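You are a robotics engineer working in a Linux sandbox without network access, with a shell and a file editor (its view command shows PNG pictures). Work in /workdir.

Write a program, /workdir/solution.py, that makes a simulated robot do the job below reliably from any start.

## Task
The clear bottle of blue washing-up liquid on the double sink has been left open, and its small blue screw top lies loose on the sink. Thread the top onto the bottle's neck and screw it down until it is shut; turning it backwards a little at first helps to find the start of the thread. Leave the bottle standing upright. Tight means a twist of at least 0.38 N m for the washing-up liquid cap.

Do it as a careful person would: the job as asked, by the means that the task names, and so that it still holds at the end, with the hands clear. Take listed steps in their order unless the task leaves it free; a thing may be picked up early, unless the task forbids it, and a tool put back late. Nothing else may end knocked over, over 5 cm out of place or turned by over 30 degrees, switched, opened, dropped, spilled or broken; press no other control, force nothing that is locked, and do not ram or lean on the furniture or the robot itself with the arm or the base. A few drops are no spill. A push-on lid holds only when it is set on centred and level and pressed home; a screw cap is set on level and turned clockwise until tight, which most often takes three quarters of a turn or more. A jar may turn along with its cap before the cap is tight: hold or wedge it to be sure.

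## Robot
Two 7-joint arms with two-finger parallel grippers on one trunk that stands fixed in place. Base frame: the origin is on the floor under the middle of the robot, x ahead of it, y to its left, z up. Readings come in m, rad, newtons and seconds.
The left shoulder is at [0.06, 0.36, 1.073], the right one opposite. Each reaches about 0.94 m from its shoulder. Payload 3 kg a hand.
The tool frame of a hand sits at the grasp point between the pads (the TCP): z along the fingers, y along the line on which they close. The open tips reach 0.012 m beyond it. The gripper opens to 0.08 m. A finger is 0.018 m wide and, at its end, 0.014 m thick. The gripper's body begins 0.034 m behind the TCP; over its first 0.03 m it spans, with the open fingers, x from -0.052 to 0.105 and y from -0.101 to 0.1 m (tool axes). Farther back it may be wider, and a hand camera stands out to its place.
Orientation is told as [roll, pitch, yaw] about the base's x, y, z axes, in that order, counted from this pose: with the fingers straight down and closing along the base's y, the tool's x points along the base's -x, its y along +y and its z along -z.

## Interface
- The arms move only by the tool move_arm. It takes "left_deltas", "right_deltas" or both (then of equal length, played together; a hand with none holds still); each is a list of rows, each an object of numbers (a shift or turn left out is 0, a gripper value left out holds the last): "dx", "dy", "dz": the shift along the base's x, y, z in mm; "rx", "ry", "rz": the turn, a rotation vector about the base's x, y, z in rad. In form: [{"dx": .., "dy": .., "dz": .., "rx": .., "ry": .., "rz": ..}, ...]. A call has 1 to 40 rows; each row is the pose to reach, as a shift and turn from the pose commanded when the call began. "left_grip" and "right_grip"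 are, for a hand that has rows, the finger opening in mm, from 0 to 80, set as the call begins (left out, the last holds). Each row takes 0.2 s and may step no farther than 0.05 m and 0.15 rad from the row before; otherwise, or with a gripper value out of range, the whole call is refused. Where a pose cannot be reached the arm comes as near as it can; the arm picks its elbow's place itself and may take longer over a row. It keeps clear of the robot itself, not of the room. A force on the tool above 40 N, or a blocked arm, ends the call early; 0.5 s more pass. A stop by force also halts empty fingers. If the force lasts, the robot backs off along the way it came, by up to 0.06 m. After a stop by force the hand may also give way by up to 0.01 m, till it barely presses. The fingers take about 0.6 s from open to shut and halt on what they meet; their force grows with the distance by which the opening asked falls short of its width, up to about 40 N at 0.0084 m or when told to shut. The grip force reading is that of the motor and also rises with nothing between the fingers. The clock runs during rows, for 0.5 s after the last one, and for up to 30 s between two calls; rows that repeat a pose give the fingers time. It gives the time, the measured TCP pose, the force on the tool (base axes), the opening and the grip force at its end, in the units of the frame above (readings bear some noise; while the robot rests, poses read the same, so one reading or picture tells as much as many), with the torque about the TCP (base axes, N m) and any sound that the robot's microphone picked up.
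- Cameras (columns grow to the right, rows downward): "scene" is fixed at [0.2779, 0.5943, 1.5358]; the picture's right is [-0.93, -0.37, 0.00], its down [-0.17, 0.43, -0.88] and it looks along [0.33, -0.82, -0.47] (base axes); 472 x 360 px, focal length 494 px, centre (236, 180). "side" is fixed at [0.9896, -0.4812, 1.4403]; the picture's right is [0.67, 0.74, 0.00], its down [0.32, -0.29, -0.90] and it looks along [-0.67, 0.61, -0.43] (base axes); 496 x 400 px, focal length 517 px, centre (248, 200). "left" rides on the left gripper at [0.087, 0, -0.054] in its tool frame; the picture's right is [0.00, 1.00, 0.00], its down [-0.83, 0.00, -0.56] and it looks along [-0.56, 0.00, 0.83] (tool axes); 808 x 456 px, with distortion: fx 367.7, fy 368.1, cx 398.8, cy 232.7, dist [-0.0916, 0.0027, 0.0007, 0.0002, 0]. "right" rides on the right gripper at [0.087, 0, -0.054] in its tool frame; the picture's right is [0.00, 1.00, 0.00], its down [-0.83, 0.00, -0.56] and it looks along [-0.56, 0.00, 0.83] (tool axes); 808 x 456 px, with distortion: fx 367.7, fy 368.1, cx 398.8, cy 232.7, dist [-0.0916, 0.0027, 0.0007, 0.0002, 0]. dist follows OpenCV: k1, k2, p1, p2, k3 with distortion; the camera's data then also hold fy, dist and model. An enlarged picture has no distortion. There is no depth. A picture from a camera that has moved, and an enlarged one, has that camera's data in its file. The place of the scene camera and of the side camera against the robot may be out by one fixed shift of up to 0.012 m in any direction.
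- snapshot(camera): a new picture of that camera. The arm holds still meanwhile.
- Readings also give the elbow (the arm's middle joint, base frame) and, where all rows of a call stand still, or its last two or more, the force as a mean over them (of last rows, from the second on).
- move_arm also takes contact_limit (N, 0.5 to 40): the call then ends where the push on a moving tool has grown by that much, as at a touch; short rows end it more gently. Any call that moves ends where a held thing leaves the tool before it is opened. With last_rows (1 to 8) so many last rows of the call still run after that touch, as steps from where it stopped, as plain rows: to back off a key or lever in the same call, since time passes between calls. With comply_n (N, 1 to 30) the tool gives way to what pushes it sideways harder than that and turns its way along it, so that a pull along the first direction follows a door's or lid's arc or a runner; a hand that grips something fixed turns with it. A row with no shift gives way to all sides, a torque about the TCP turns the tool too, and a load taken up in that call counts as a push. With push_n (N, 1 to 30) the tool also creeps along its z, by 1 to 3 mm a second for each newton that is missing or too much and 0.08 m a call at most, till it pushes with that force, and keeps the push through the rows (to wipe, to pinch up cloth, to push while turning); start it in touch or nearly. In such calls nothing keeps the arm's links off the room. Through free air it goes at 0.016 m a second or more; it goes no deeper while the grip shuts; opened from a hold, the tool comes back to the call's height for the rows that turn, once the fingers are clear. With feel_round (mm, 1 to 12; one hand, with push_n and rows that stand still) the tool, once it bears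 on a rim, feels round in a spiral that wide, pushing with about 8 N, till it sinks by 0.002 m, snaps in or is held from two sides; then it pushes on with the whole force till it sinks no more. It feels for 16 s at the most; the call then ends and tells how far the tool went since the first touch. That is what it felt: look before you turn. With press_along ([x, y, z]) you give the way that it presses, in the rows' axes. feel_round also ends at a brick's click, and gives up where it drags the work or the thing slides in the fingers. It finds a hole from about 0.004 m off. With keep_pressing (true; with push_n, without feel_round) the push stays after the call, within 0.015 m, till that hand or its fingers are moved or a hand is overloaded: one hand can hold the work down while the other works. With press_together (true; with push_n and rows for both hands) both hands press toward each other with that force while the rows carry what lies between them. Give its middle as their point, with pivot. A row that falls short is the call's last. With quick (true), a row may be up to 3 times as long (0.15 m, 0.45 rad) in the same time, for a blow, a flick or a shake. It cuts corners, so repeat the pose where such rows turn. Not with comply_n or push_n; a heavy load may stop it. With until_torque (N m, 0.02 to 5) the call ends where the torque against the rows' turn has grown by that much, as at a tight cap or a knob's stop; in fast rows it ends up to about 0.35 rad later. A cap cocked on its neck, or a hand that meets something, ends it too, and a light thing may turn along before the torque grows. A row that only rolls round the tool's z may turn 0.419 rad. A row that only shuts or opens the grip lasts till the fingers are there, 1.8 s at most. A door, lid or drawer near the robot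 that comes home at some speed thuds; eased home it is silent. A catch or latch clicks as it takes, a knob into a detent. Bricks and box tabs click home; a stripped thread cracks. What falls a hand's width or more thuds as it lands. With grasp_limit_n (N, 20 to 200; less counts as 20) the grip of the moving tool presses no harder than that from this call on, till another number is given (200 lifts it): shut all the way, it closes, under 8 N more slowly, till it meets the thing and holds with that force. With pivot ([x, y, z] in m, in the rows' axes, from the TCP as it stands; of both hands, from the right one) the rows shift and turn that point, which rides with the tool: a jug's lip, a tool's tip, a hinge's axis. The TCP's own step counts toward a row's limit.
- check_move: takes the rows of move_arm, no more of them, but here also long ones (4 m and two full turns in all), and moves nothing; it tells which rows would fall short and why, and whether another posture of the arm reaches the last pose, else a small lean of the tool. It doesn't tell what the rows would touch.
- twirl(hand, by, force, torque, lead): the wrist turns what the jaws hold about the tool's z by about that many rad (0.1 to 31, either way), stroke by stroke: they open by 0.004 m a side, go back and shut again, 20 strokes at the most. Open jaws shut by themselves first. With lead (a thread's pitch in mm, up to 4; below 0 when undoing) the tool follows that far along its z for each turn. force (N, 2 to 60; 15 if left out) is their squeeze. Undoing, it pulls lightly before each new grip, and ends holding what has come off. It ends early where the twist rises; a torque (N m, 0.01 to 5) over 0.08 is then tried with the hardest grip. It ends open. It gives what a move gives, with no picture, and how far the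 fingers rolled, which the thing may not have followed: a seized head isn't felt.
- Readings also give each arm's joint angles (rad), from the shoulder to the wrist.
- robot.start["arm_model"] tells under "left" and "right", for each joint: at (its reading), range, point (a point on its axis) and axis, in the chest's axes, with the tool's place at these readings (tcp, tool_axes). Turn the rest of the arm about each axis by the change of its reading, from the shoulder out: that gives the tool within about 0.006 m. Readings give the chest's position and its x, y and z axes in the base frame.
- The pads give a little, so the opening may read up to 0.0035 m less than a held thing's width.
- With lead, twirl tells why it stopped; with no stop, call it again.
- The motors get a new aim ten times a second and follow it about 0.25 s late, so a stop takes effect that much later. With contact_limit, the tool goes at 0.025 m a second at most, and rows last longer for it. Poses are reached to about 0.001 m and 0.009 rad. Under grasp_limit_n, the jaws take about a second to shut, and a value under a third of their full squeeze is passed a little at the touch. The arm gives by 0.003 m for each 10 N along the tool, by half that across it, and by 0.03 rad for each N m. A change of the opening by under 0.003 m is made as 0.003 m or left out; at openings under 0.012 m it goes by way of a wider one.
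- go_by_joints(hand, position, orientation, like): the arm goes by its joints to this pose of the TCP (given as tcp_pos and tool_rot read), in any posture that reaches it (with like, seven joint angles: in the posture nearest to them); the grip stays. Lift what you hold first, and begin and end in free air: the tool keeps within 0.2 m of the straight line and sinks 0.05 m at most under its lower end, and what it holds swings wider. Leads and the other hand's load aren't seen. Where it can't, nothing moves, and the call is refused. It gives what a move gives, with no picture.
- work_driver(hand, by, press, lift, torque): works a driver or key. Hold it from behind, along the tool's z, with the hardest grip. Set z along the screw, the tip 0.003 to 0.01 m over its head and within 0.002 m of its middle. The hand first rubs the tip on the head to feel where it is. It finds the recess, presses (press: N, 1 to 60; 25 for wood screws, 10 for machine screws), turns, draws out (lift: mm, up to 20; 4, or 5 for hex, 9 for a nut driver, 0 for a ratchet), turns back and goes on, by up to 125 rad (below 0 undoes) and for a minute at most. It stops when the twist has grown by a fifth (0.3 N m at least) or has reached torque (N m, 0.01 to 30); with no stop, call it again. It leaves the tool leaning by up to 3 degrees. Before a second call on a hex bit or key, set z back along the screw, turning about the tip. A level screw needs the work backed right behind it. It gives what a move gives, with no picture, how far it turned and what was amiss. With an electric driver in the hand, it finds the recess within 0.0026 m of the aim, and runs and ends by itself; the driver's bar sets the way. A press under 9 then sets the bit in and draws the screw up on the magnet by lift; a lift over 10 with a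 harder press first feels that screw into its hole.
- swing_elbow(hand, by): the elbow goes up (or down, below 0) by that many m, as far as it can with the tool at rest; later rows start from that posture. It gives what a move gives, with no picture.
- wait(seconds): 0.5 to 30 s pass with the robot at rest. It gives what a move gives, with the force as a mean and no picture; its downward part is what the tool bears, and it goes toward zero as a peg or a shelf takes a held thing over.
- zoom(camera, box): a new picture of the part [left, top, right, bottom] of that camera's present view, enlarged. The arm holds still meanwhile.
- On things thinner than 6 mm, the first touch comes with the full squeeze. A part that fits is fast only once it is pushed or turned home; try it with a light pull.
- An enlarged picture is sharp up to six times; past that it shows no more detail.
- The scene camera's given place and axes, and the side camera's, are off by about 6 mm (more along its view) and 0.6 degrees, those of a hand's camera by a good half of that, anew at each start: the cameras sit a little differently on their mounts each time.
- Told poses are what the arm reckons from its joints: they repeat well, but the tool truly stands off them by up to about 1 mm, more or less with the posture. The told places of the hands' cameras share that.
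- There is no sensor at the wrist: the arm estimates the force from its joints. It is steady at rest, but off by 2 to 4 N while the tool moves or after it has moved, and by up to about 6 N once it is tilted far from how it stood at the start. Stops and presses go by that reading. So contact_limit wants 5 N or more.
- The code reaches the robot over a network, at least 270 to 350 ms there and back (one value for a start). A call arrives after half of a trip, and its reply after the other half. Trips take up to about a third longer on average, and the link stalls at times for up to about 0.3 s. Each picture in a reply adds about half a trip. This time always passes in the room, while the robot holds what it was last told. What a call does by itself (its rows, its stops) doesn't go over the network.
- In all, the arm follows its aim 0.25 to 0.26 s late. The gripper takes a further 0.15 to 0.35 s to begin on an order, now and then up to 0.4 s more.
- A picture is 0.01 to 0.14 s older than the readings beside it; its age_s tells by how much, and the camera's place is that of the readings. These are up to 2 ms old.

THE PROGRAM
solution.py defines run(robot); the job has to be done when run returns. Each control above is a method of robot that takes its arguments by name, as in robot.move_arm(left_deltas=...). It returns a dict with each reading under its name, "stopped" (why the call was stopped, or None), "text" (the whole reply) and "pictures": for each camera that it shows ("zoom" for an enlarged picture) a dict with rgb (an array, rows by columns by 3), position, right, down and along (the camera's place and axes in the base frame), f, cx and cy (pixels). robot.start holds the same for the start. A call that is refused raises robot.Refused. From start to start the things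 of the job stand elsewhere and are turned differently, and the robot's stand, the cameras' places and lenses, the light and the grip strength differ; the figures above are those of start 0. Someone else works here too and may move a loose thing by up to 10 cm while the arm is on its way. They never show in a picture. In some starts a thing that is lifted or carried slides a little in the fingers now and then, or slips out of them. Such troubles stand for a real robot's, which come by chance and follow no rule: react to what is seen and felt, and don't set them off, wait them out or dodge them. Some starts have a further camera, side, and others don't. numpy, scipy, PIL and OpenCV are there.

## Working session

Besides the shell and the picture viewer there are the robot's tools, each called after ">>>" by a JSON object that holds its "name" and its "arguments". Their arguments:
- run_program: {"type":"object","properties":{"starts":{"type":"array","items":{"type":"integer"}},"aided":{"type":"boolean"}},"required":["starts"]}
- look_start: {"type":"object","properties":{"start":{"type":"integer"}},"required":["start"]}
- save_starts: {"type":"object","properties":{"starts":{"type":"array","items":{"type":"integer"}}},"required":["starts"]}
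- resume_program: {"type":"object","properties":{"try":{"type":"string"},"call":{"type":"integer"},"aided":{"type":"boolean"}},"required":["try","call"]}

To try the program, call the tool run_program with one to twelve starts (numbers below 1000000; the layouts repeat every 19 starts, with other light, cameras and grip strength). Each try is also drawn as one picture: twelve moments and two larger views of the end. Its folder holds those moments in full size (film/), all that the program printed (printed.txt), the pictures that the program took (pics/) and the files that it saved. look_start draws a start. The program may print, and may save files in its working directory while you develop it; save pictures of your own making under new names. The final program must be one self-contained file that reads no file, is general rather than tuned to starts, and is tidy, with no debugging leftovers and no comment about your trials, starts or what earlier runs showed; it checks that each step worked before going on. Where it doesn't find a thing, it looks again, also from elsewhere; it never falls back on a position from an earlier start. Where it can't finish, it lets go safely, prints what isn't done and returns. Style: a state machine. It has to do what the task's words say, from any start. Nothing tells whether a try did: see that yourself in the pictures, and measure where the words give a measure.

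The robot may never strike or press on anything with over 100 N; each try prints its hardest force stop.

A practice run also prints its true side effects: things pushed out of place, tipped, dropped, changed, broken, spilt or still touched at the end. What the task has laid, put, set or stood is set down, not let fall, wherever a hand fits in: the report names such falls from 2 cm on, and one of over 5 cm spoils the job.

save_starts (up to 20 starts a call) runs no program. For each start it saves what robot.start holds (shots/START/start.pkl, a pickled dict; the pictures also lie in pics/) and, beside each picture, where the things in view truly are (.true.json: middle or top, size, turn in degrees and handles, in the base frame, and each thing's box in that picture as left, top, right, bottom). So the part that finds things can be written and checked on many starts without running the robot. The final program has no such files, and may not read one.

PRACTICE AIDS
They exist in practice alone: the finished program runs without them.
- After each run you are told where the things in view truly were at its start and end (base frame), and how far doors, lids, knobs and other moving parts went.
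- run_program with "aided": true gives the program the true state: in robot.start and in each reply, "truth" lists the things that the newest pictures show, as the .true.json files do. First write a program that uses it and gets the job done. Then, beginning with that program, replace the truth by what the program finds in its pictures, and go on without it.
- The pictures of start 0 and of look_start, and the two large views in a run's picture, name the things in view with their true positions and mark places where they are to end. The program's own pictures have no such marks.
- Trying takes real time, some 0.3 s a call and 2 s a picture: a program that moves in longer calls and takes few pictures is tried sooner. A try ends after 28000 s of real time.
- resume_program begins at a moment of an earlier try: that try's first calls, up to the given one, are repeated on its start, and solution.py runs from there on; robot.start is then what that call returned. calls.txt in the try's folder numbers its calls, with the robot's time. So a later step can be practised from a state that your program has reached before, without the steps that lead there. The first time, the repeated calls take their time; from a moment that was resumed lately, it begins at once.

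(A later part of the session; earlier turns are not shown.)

>>> {"name": "run_program", "arguments": {"starts": [2012,2013,2014,2015,2016,2017,2018,30011,64002,409997,555123,868686], "aided": false}}

```text
start 2012: the program ran to its end; ended at 146 s after 75 calls; force stops 0; side effects: none; picture: runs/018_start2012/film.png
truly, at the start (base frame, m): washing-up liquid middle [0.748, 0.02, 0.987], turned 180.0 degrees
truly, at the end (base frame, m): washing-up liquid middle [0.748, 0.019, 0.987], turned 176.0 degrees
truly, parts that move: near sink tap knob turns from 0 (shut) to 90 (open) degrees: 0 at the start, 0 to 0 on the way, 0 at the end; far sink tap knob turns from 0 (shut) to 90 (open) degrees: 0 at the start, 0 to 0 on the way, 0 at the end
twist 0.64 N m after 0.74 turns
done: the cap is tight and the bottle stands upright

start 2013: the program ran to its end; ended at 144 s after 75 calls; force stops 0; side effects: none; picture: runs/018_start2013/film.png
truly, at the start (base frame, m): washing-up liquid middle [0.75, 0.02, 0.987], turned 180.0 degrees
truly, at the end (base frame, m): washing-up liquid middle [0.749, 0.019, 0.987], turned 180.0 degrees
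truly, parts that move: near sink tap knob turns from 0 (shut) to 90 (open) degrees: 0 at the start, 0 to 0 on the way, 0 at the end; near sink tap spout turns from -70 (shut) to 70 (open) degrees: -48 at the start, -48 to -48 on the way, -48 at the end
twist 0.62 N m after 0.74 turns
done: the cap is tight and the bottle stands upright

start 2014: the program ran to its end; ended at 180 s after 96 calls; force stops 0; side effects: none; picture: runs/018_start2014/film.png
truly, at the start (base frame, m): washing-up liquid middle [0.603, 0.02, 0.987], turned 177.0 degrees
truly, at the end (base frame, m): washing-up liquid middle [0.603, 0.021, 0.987], turned 176.0 degrees; washing-up liquid cap middle [0.603, 0.021, 1.094], turned 7.0 degrees
truly, parts that move: near sink tap knob turns from 0 (shut) to 90 (open) degrees: 0 at the start, 0 to 0 on the way, 0 at the end; near sink tap spout turns from -70 (shut) to 70 (open) degrees: -48 at the start, -48 to -48 on the way, -48 at the end
twist 0.35 N m after 0.77 turns
twist 0.73 N m after 0.79 turns
done: the cap is tight and the bottle stands upright

start 2015: the program ran to its end; ended at 155 s after 78 calls; force stops 0; side effects: none; picture: runs/018_start2015/film.png
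truly, at the start (base frame, m): washing-up liquid middle [0.541, -0.019, 0.988], turned 74.0 degrees
truly, at the end (base frame, m): washing-up liquid middle [0.543, -0.02, 0.987], turned 75.0 degrees; washing-up liquid cap middle [0.543, -0.02, 1.094], turned 13.0 degrees
truly, parts that move: near sink tap knob turns from 0 (shut) to 90 (open) degrees: 0 at the start, 0 to 0 on the way, 0 at the end; near sink tap spout turns from -70 (shut) to 70 (open) degrees: -48 at the start, -48 to -48 on the way, -48 at the end
twist 0.61 N m after 0.73 turns
done: the cap is tight and the bottle stands upright

start 2016: the program ran to its end; ended at 145 s after 75 calls; force stops 0; side effects: none; picture: runs/018_start2016/film.png
truly, at the start (base frame, m): washing-up liquid middle [0.75, 0.07, 0.987], turned 180.0 degrees
truly, at the end (base frame, m): washing-up liquid middle [0.749, 0.07, 0.987], turned 180.0 degrees; washing-up liquid cap middle [0.749, 0.07, 1.094], turned 9.0 degrees
truly, parts that move: near sink tap knob turns from 0 (shut) to 90 (open) degrees: 0 at the start, 0 to 0 on the way, 0 at the end
twist 0.52 N m after 0.76 turns
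done: the cap is tight and the bottle stands upright

start 2017: the program ran to its end; ended at 142 s after 75 calls; force stops 0; side effects: none; picture: runs/018_start2017/film.png
truly, at the start (base frame, m): washing-up liquid middle [0.749, -0.03, 0.987], turned 180.0 degrees; near sink tap knob middle [1.004, 0.14, 1.13], turned to 0.0 degrees (shut 0.0, open 90.0)
truly, at the end (base frame, m): washing-up liquid middle [0.748, -0.031, 0.987], turned -180.0 degrees
truly, parts that move: near sink tap knob turns from 0 (shut) to 90 (open) degrees: 0 at the start, 0 to 0 on the way, 0 at the end; far sink tap knob turns from 0 (shut) to 90 (open) degrees: 0 at the start, 0 to 0 on the way, 0 at the end
twist 0.63 N m after 0.76 turns
done: the cap is tight and the bottle stands upright

start 2018: the program ran to its end; ended at 156 s after 83 calls; force stops 0; side effects: none; picture: runs/018_start2018/film.png
truly, at the start (base frame, m): washing-up liquid middle [0.553, 0.036, 0.987], turned 95.0 degrees; near sink tap spout middle [1.014, 0.285, 1.288], turned to -48.0 degrees (shut -70.0, open 70.0); near sink tap knob middle [1.004, 0.24, 1.13], turned to 0.0 degrees (shut 0.0, open 90.0)
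truly, at the end (base frame, m): washing-up liquid middle [0.553, 0.037, 0.987], turned 95.0 degrees; washing-up liquid cap middle [0.553, 0.037, 1.094], turned -56.0 degrees
truly, parts that move: near sink tap spout turns from -70 (shut) to 70 (open) degrees: -48 at the start, -48 to -48 on the way, -48 at the end; near sink tap knob turns from 0 (shut) to 90 (open) degrees: 0 at the start, 0 to 0 on the way, 0 at the end
twist 0.64 N m after 0.75 turns
done: the cap is tight and the bottle stands upright

start 30011: the program ran to its end; ended at 163 s after 83 calls; force stops 0; side effects: none; picture: runs/018_start30011/film.png
truly, at the start (base frame, m): washing-up liquid middle [0.541, 0.117, 0.987], turned 79.0 degrees; washing-up liquid cap middle [0.65, 0.02, 0.885], turned 180.0 degrees
truly, at the end (base frame, m): washing-up liquid middle [0.541, 0.116, 0.987], turned 75.0 degrees; washing-up liquid cap middle [0.541, 0.116, 1.094], turned 15.0 degrees
twist 0.67 N m after 0.75 turns
done: the cap is tight and the bottle stands upright

start 64002: the program ran to its end; ended at 152 s after 79 calls; force stops 0; side effects: none; picture: runs/018_start64002/film.png
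truly, at the start (base frame, m): washing-up liquid middle [0.541, 0.117, 0.987], turned 79.0 degrees; washing-up liquid cap middle [0.65, 0.02, 0.885], turned -180.0 degrees
truly, at the end (base frame, m): washing-up liquid middle [0.54, 0.117, 0.987], turned 77.0 degrees; washing-up liquid cap middle [0.54, 0.117, 1.094], turned 9.0 degrees
truly, parts that move: near sink tap knob turns from 0 (shut) to 90 (open) degrees: 0 at the start, 0 to 0 on the way, 0 at the end; near sink tap spout turns from -70 (shut) to 70 (open) degrees: -48 at the start, -48 to -48 on the way, -48 at the end
twist 0.54 N m after 0.75 turns
done: the cap is tight and the bottle stands upright

start 409997: the program ran to its end; ended at 157 s after 78 calls; force stops 0; side effects: none; picture: runs/018_start409997/film.png
truly, at the start (base frame, m): washing-up liquid middle [0.748, 0.02, 0.987], turned 180.0 degrees
truly, at the end (base frame, m): washing-up liquid middle [0.747, 0.019, 0.987], turned 180.0 degrees
truly, parts that move: near sink tap knob turns from 0 (shut) to 90 (open) degrees: 0 at the start, 0 to 0 on the way, 0 at the end; far sink tap knob turns from 0 (shut) to 90 (open) degrees: 0 at the start, 0 to 0 on the way, 0 at the end
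twist 0.61 N m after 0.75 turns
done: the cap is tight and the bottle stands upright

start 555123: the program ran to its end; ended at 166 s after 84 calls; force stops 0; side effects: none; picture: runs/018_start555123/film.png
truly, at the start (base frame, m): washing-up liquid middle [0.603, 0.02, 0.987], turned 177.0 degrees
truly, at the end (base frame, m): washing-up liquid middle [0.603, 0.019, 0.987], turned 176.0 degrees; washing-up liquid cap middle [0.603, 0.019, 1.094], turned 10.0 degrees
truly, parts that move: near sink tap knob turns from 0 (shut) to 90 (open) degrees: 0 at the start, 0 to 0 on the way, 0 at the end; near sink tap spout turns from -70 (shut) to 70 (open) degrees: -48 at the start, -48 to -48 on the way, -48 at the end
twist 0.65 N m after 0.76 turns
done: the cap is tight and the bottle stands upright

start 868686: the program ran to its end; ended at 149 s after 75 calls; force stops 0; side effects: none; picture: runs/018_start868686/film.png
truly, at the start (base frame, m): washing-up liquid middle [0.801, -0.03, 0.987], turned 180.0 degrees
truly, at the end (base frame, m): washing-up liquid middle [0.801, -0.031, 0.987], turned 180.0 degrees
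truly, parts that move: near sink tap knob turns from 0 (shut) to 90 (open) degrees: 0 at the start, 0 to 0 on the way, 0 at the end; near sink tap spout turns from -70 (shut) to 70 (open) degrees: -48 at the start, -48 to -48 on the way, -48 at the end; far sink tap knob turns from 0 (shut) to 90 (open) degrees: 0 at the start, 0 to 0 on the way, 0 at the end
twist 0.57 N m after 0.74 turns
done: the cap is tight and the bottle stands upright
```

```bash
cd /workdir && md5sum solution.py final_v1.py && ls runs/018_start2012/film runs/018_start2012/pics | tr '\n' ' ' && python3 - <<'EOF'
import glob,cv2,numpy as np
for batch in ('017','018'):
    tiles=[];ends=[]
    for d in sorted(glob.glob(f'/workdir/runs/{batch}_*'),key=lambda d:int(d.split('start')[1])):
        name=d.split('start')[1]
        z=cv2.imread(sorted(glob.glob(d+'/pics/*zoom.png'))[-1])[:,250:560]
        z=cv2.resize(z,(163,240))
        l=cv2.imread(sorted(glob.glob(d+'/pics/*.png'))[-1]); l=cv2.resize(l[:,150:660],(268,240))
        t=np.hstack([z,l]); cv2.putText(t,name,(4,18),0,0.6,(0,255,255),2); tiles.append(t)
        e=cv2.resize(cv2.imread(d+'/film.png')[600:],(640,200),interpolation=cv2.INTER_AREA); cv2.putText(e,name,(4,18),0,0.6,(0,255,255),2); ends.append(e)
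    cv2.imwrite(f'/workdir/dev/close_{batch}.png',np.vstack([np.hstack(tiles[i:i+3]) for i in range(0,12,3)]))
    cv2.imwrite(f'/workdir/dev/ends_{batch}.png',np.vstack([np.hstack(ends[i:i+2]) for i in range(0,12,2)]))
EOF
grep -l "setback" runs/017_*/printed.txt runs/018_*/printed.txt
```

```text
58f52334da66bc311e5b18345d8fe4e3  solution.py
58f52334da66bc311e5b18345d8fe4e3  final_v1.py
runs/018_start2012/film: 00_0s.png 01_14s.png 02_26s.png 03_39s.png 04_53s.png 05_65s.png 06_71s.png 07_91s.png 08_106s.png 09_118s.png 10_133s.png 11_146s.png  runs/018_start2012/pics: 000_left.json 000_left.png 000_right.json 000_right.png 000_scene.json 000_scene.png 000_side.json 000_side.png 001_left.json 001_left.png 002_right.json 002_right.png 006_left.json 006_left.png 007_right.json 007_right.png 008_left.json 008_left.png 009_right.json 009_right.png 012_right.json 012_right.png 014_right.json 014_right.png 017_right.json 017_right.png 019_right.json 019_right.png 021_right.json 021_right.png 031_zoom.json 031_zoom.png 034_left.json 034_left.png 036_left.json 036_left.png 050_zoom.json 050_zoom.png 052_zoom.json 052_zoom.png 082_zoom.json 082_zoom.png 093_left.json 093_left.png 
```

View /workdir/dev/close_018.png

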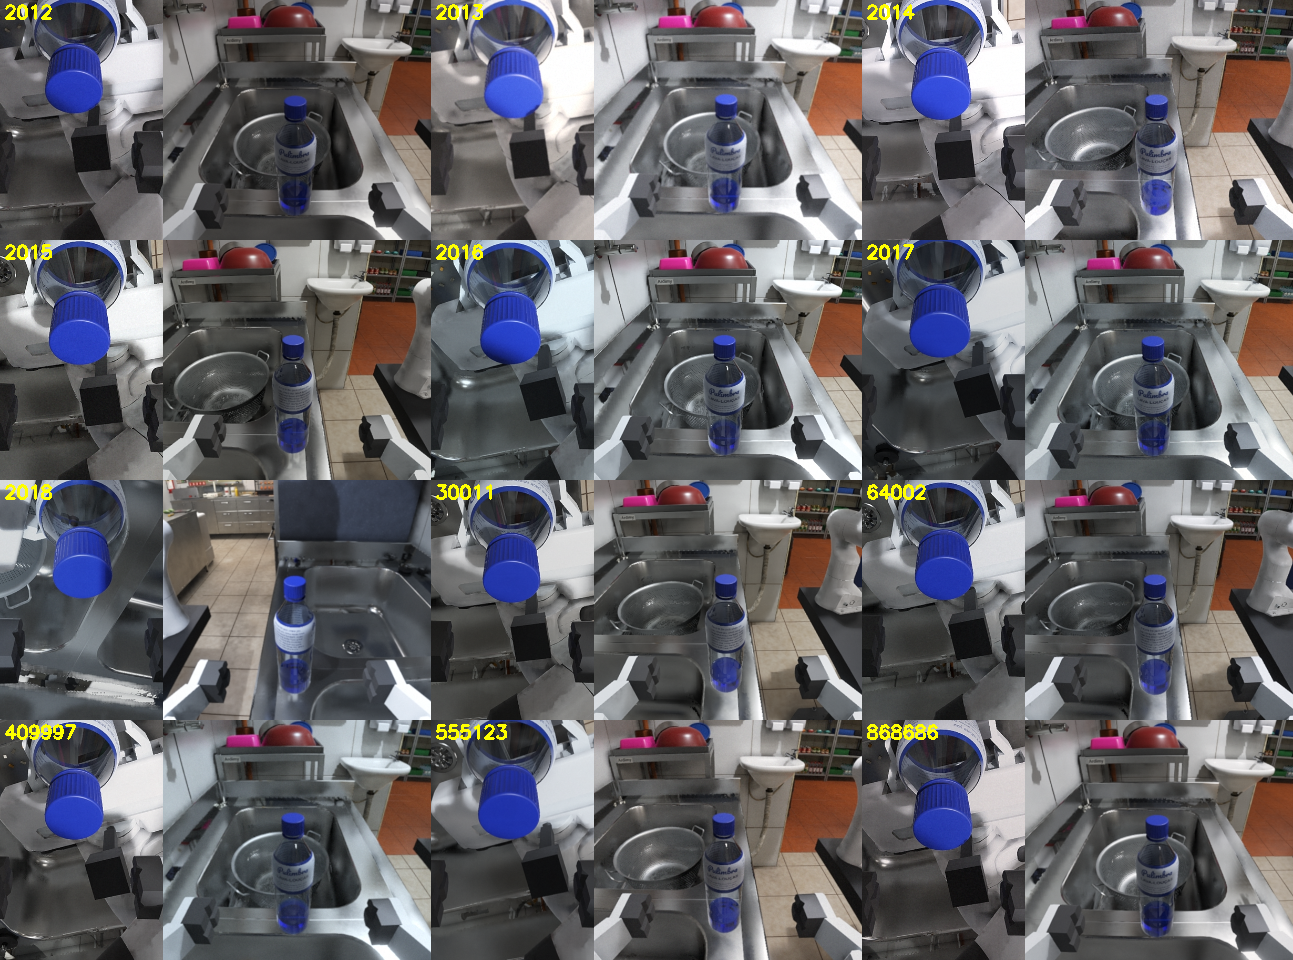

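View /workdir/dev/ends_018.png

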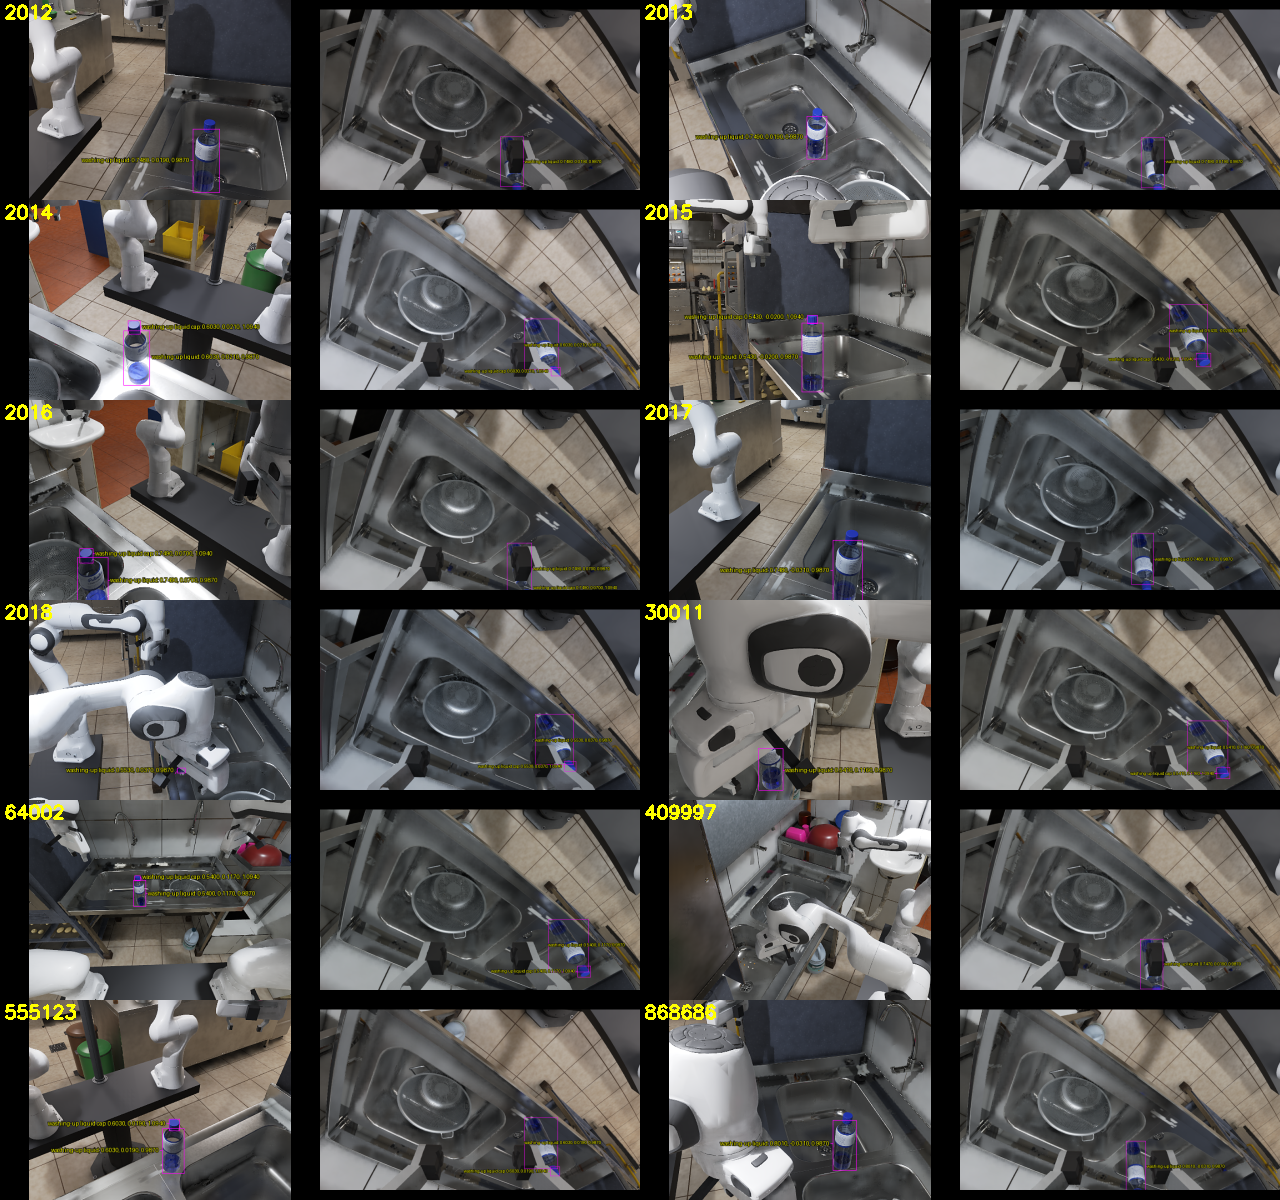

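View /workdir/dev/close_017.png

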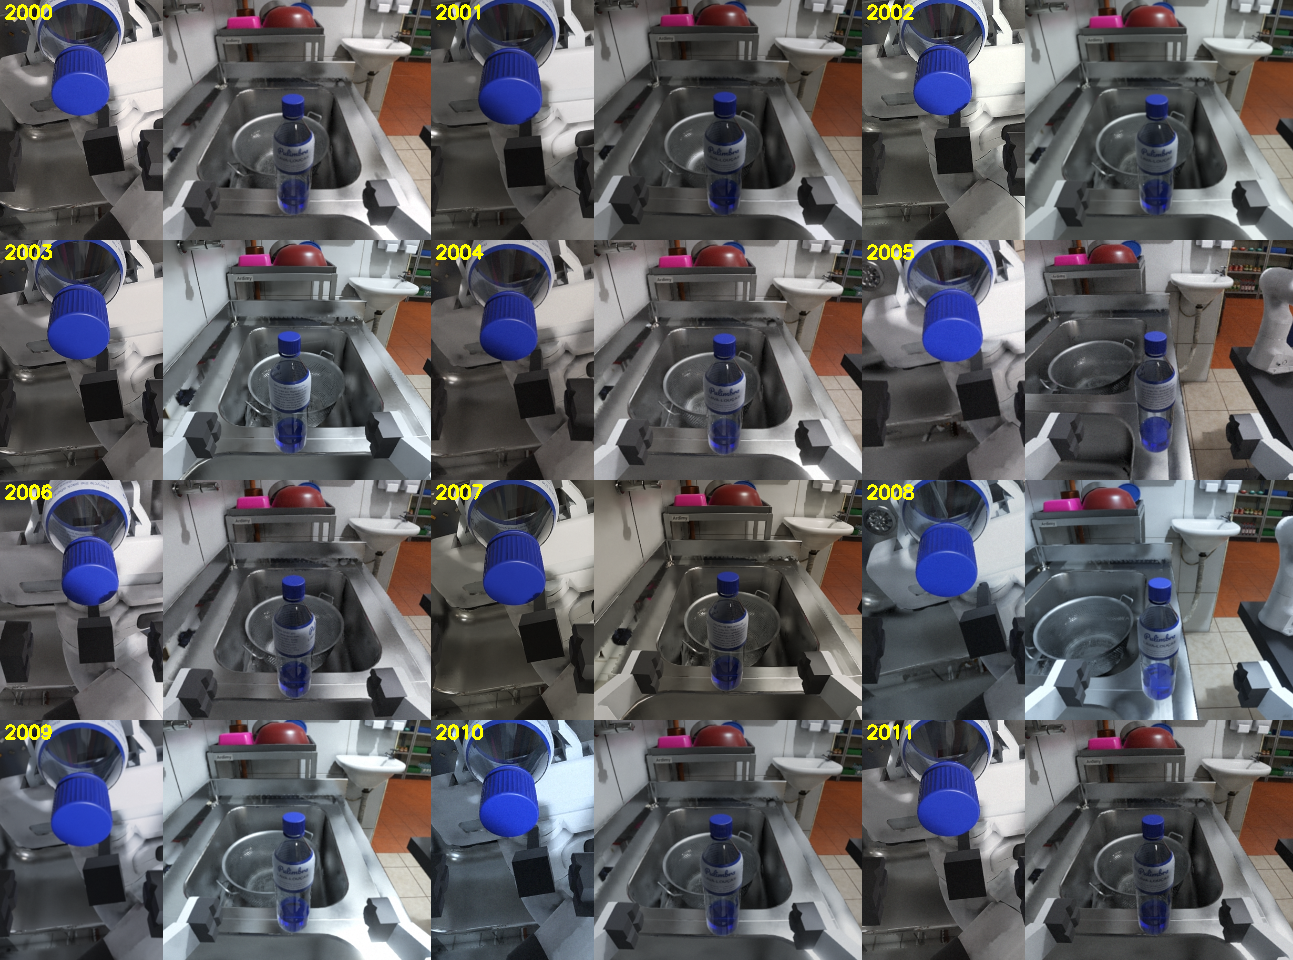

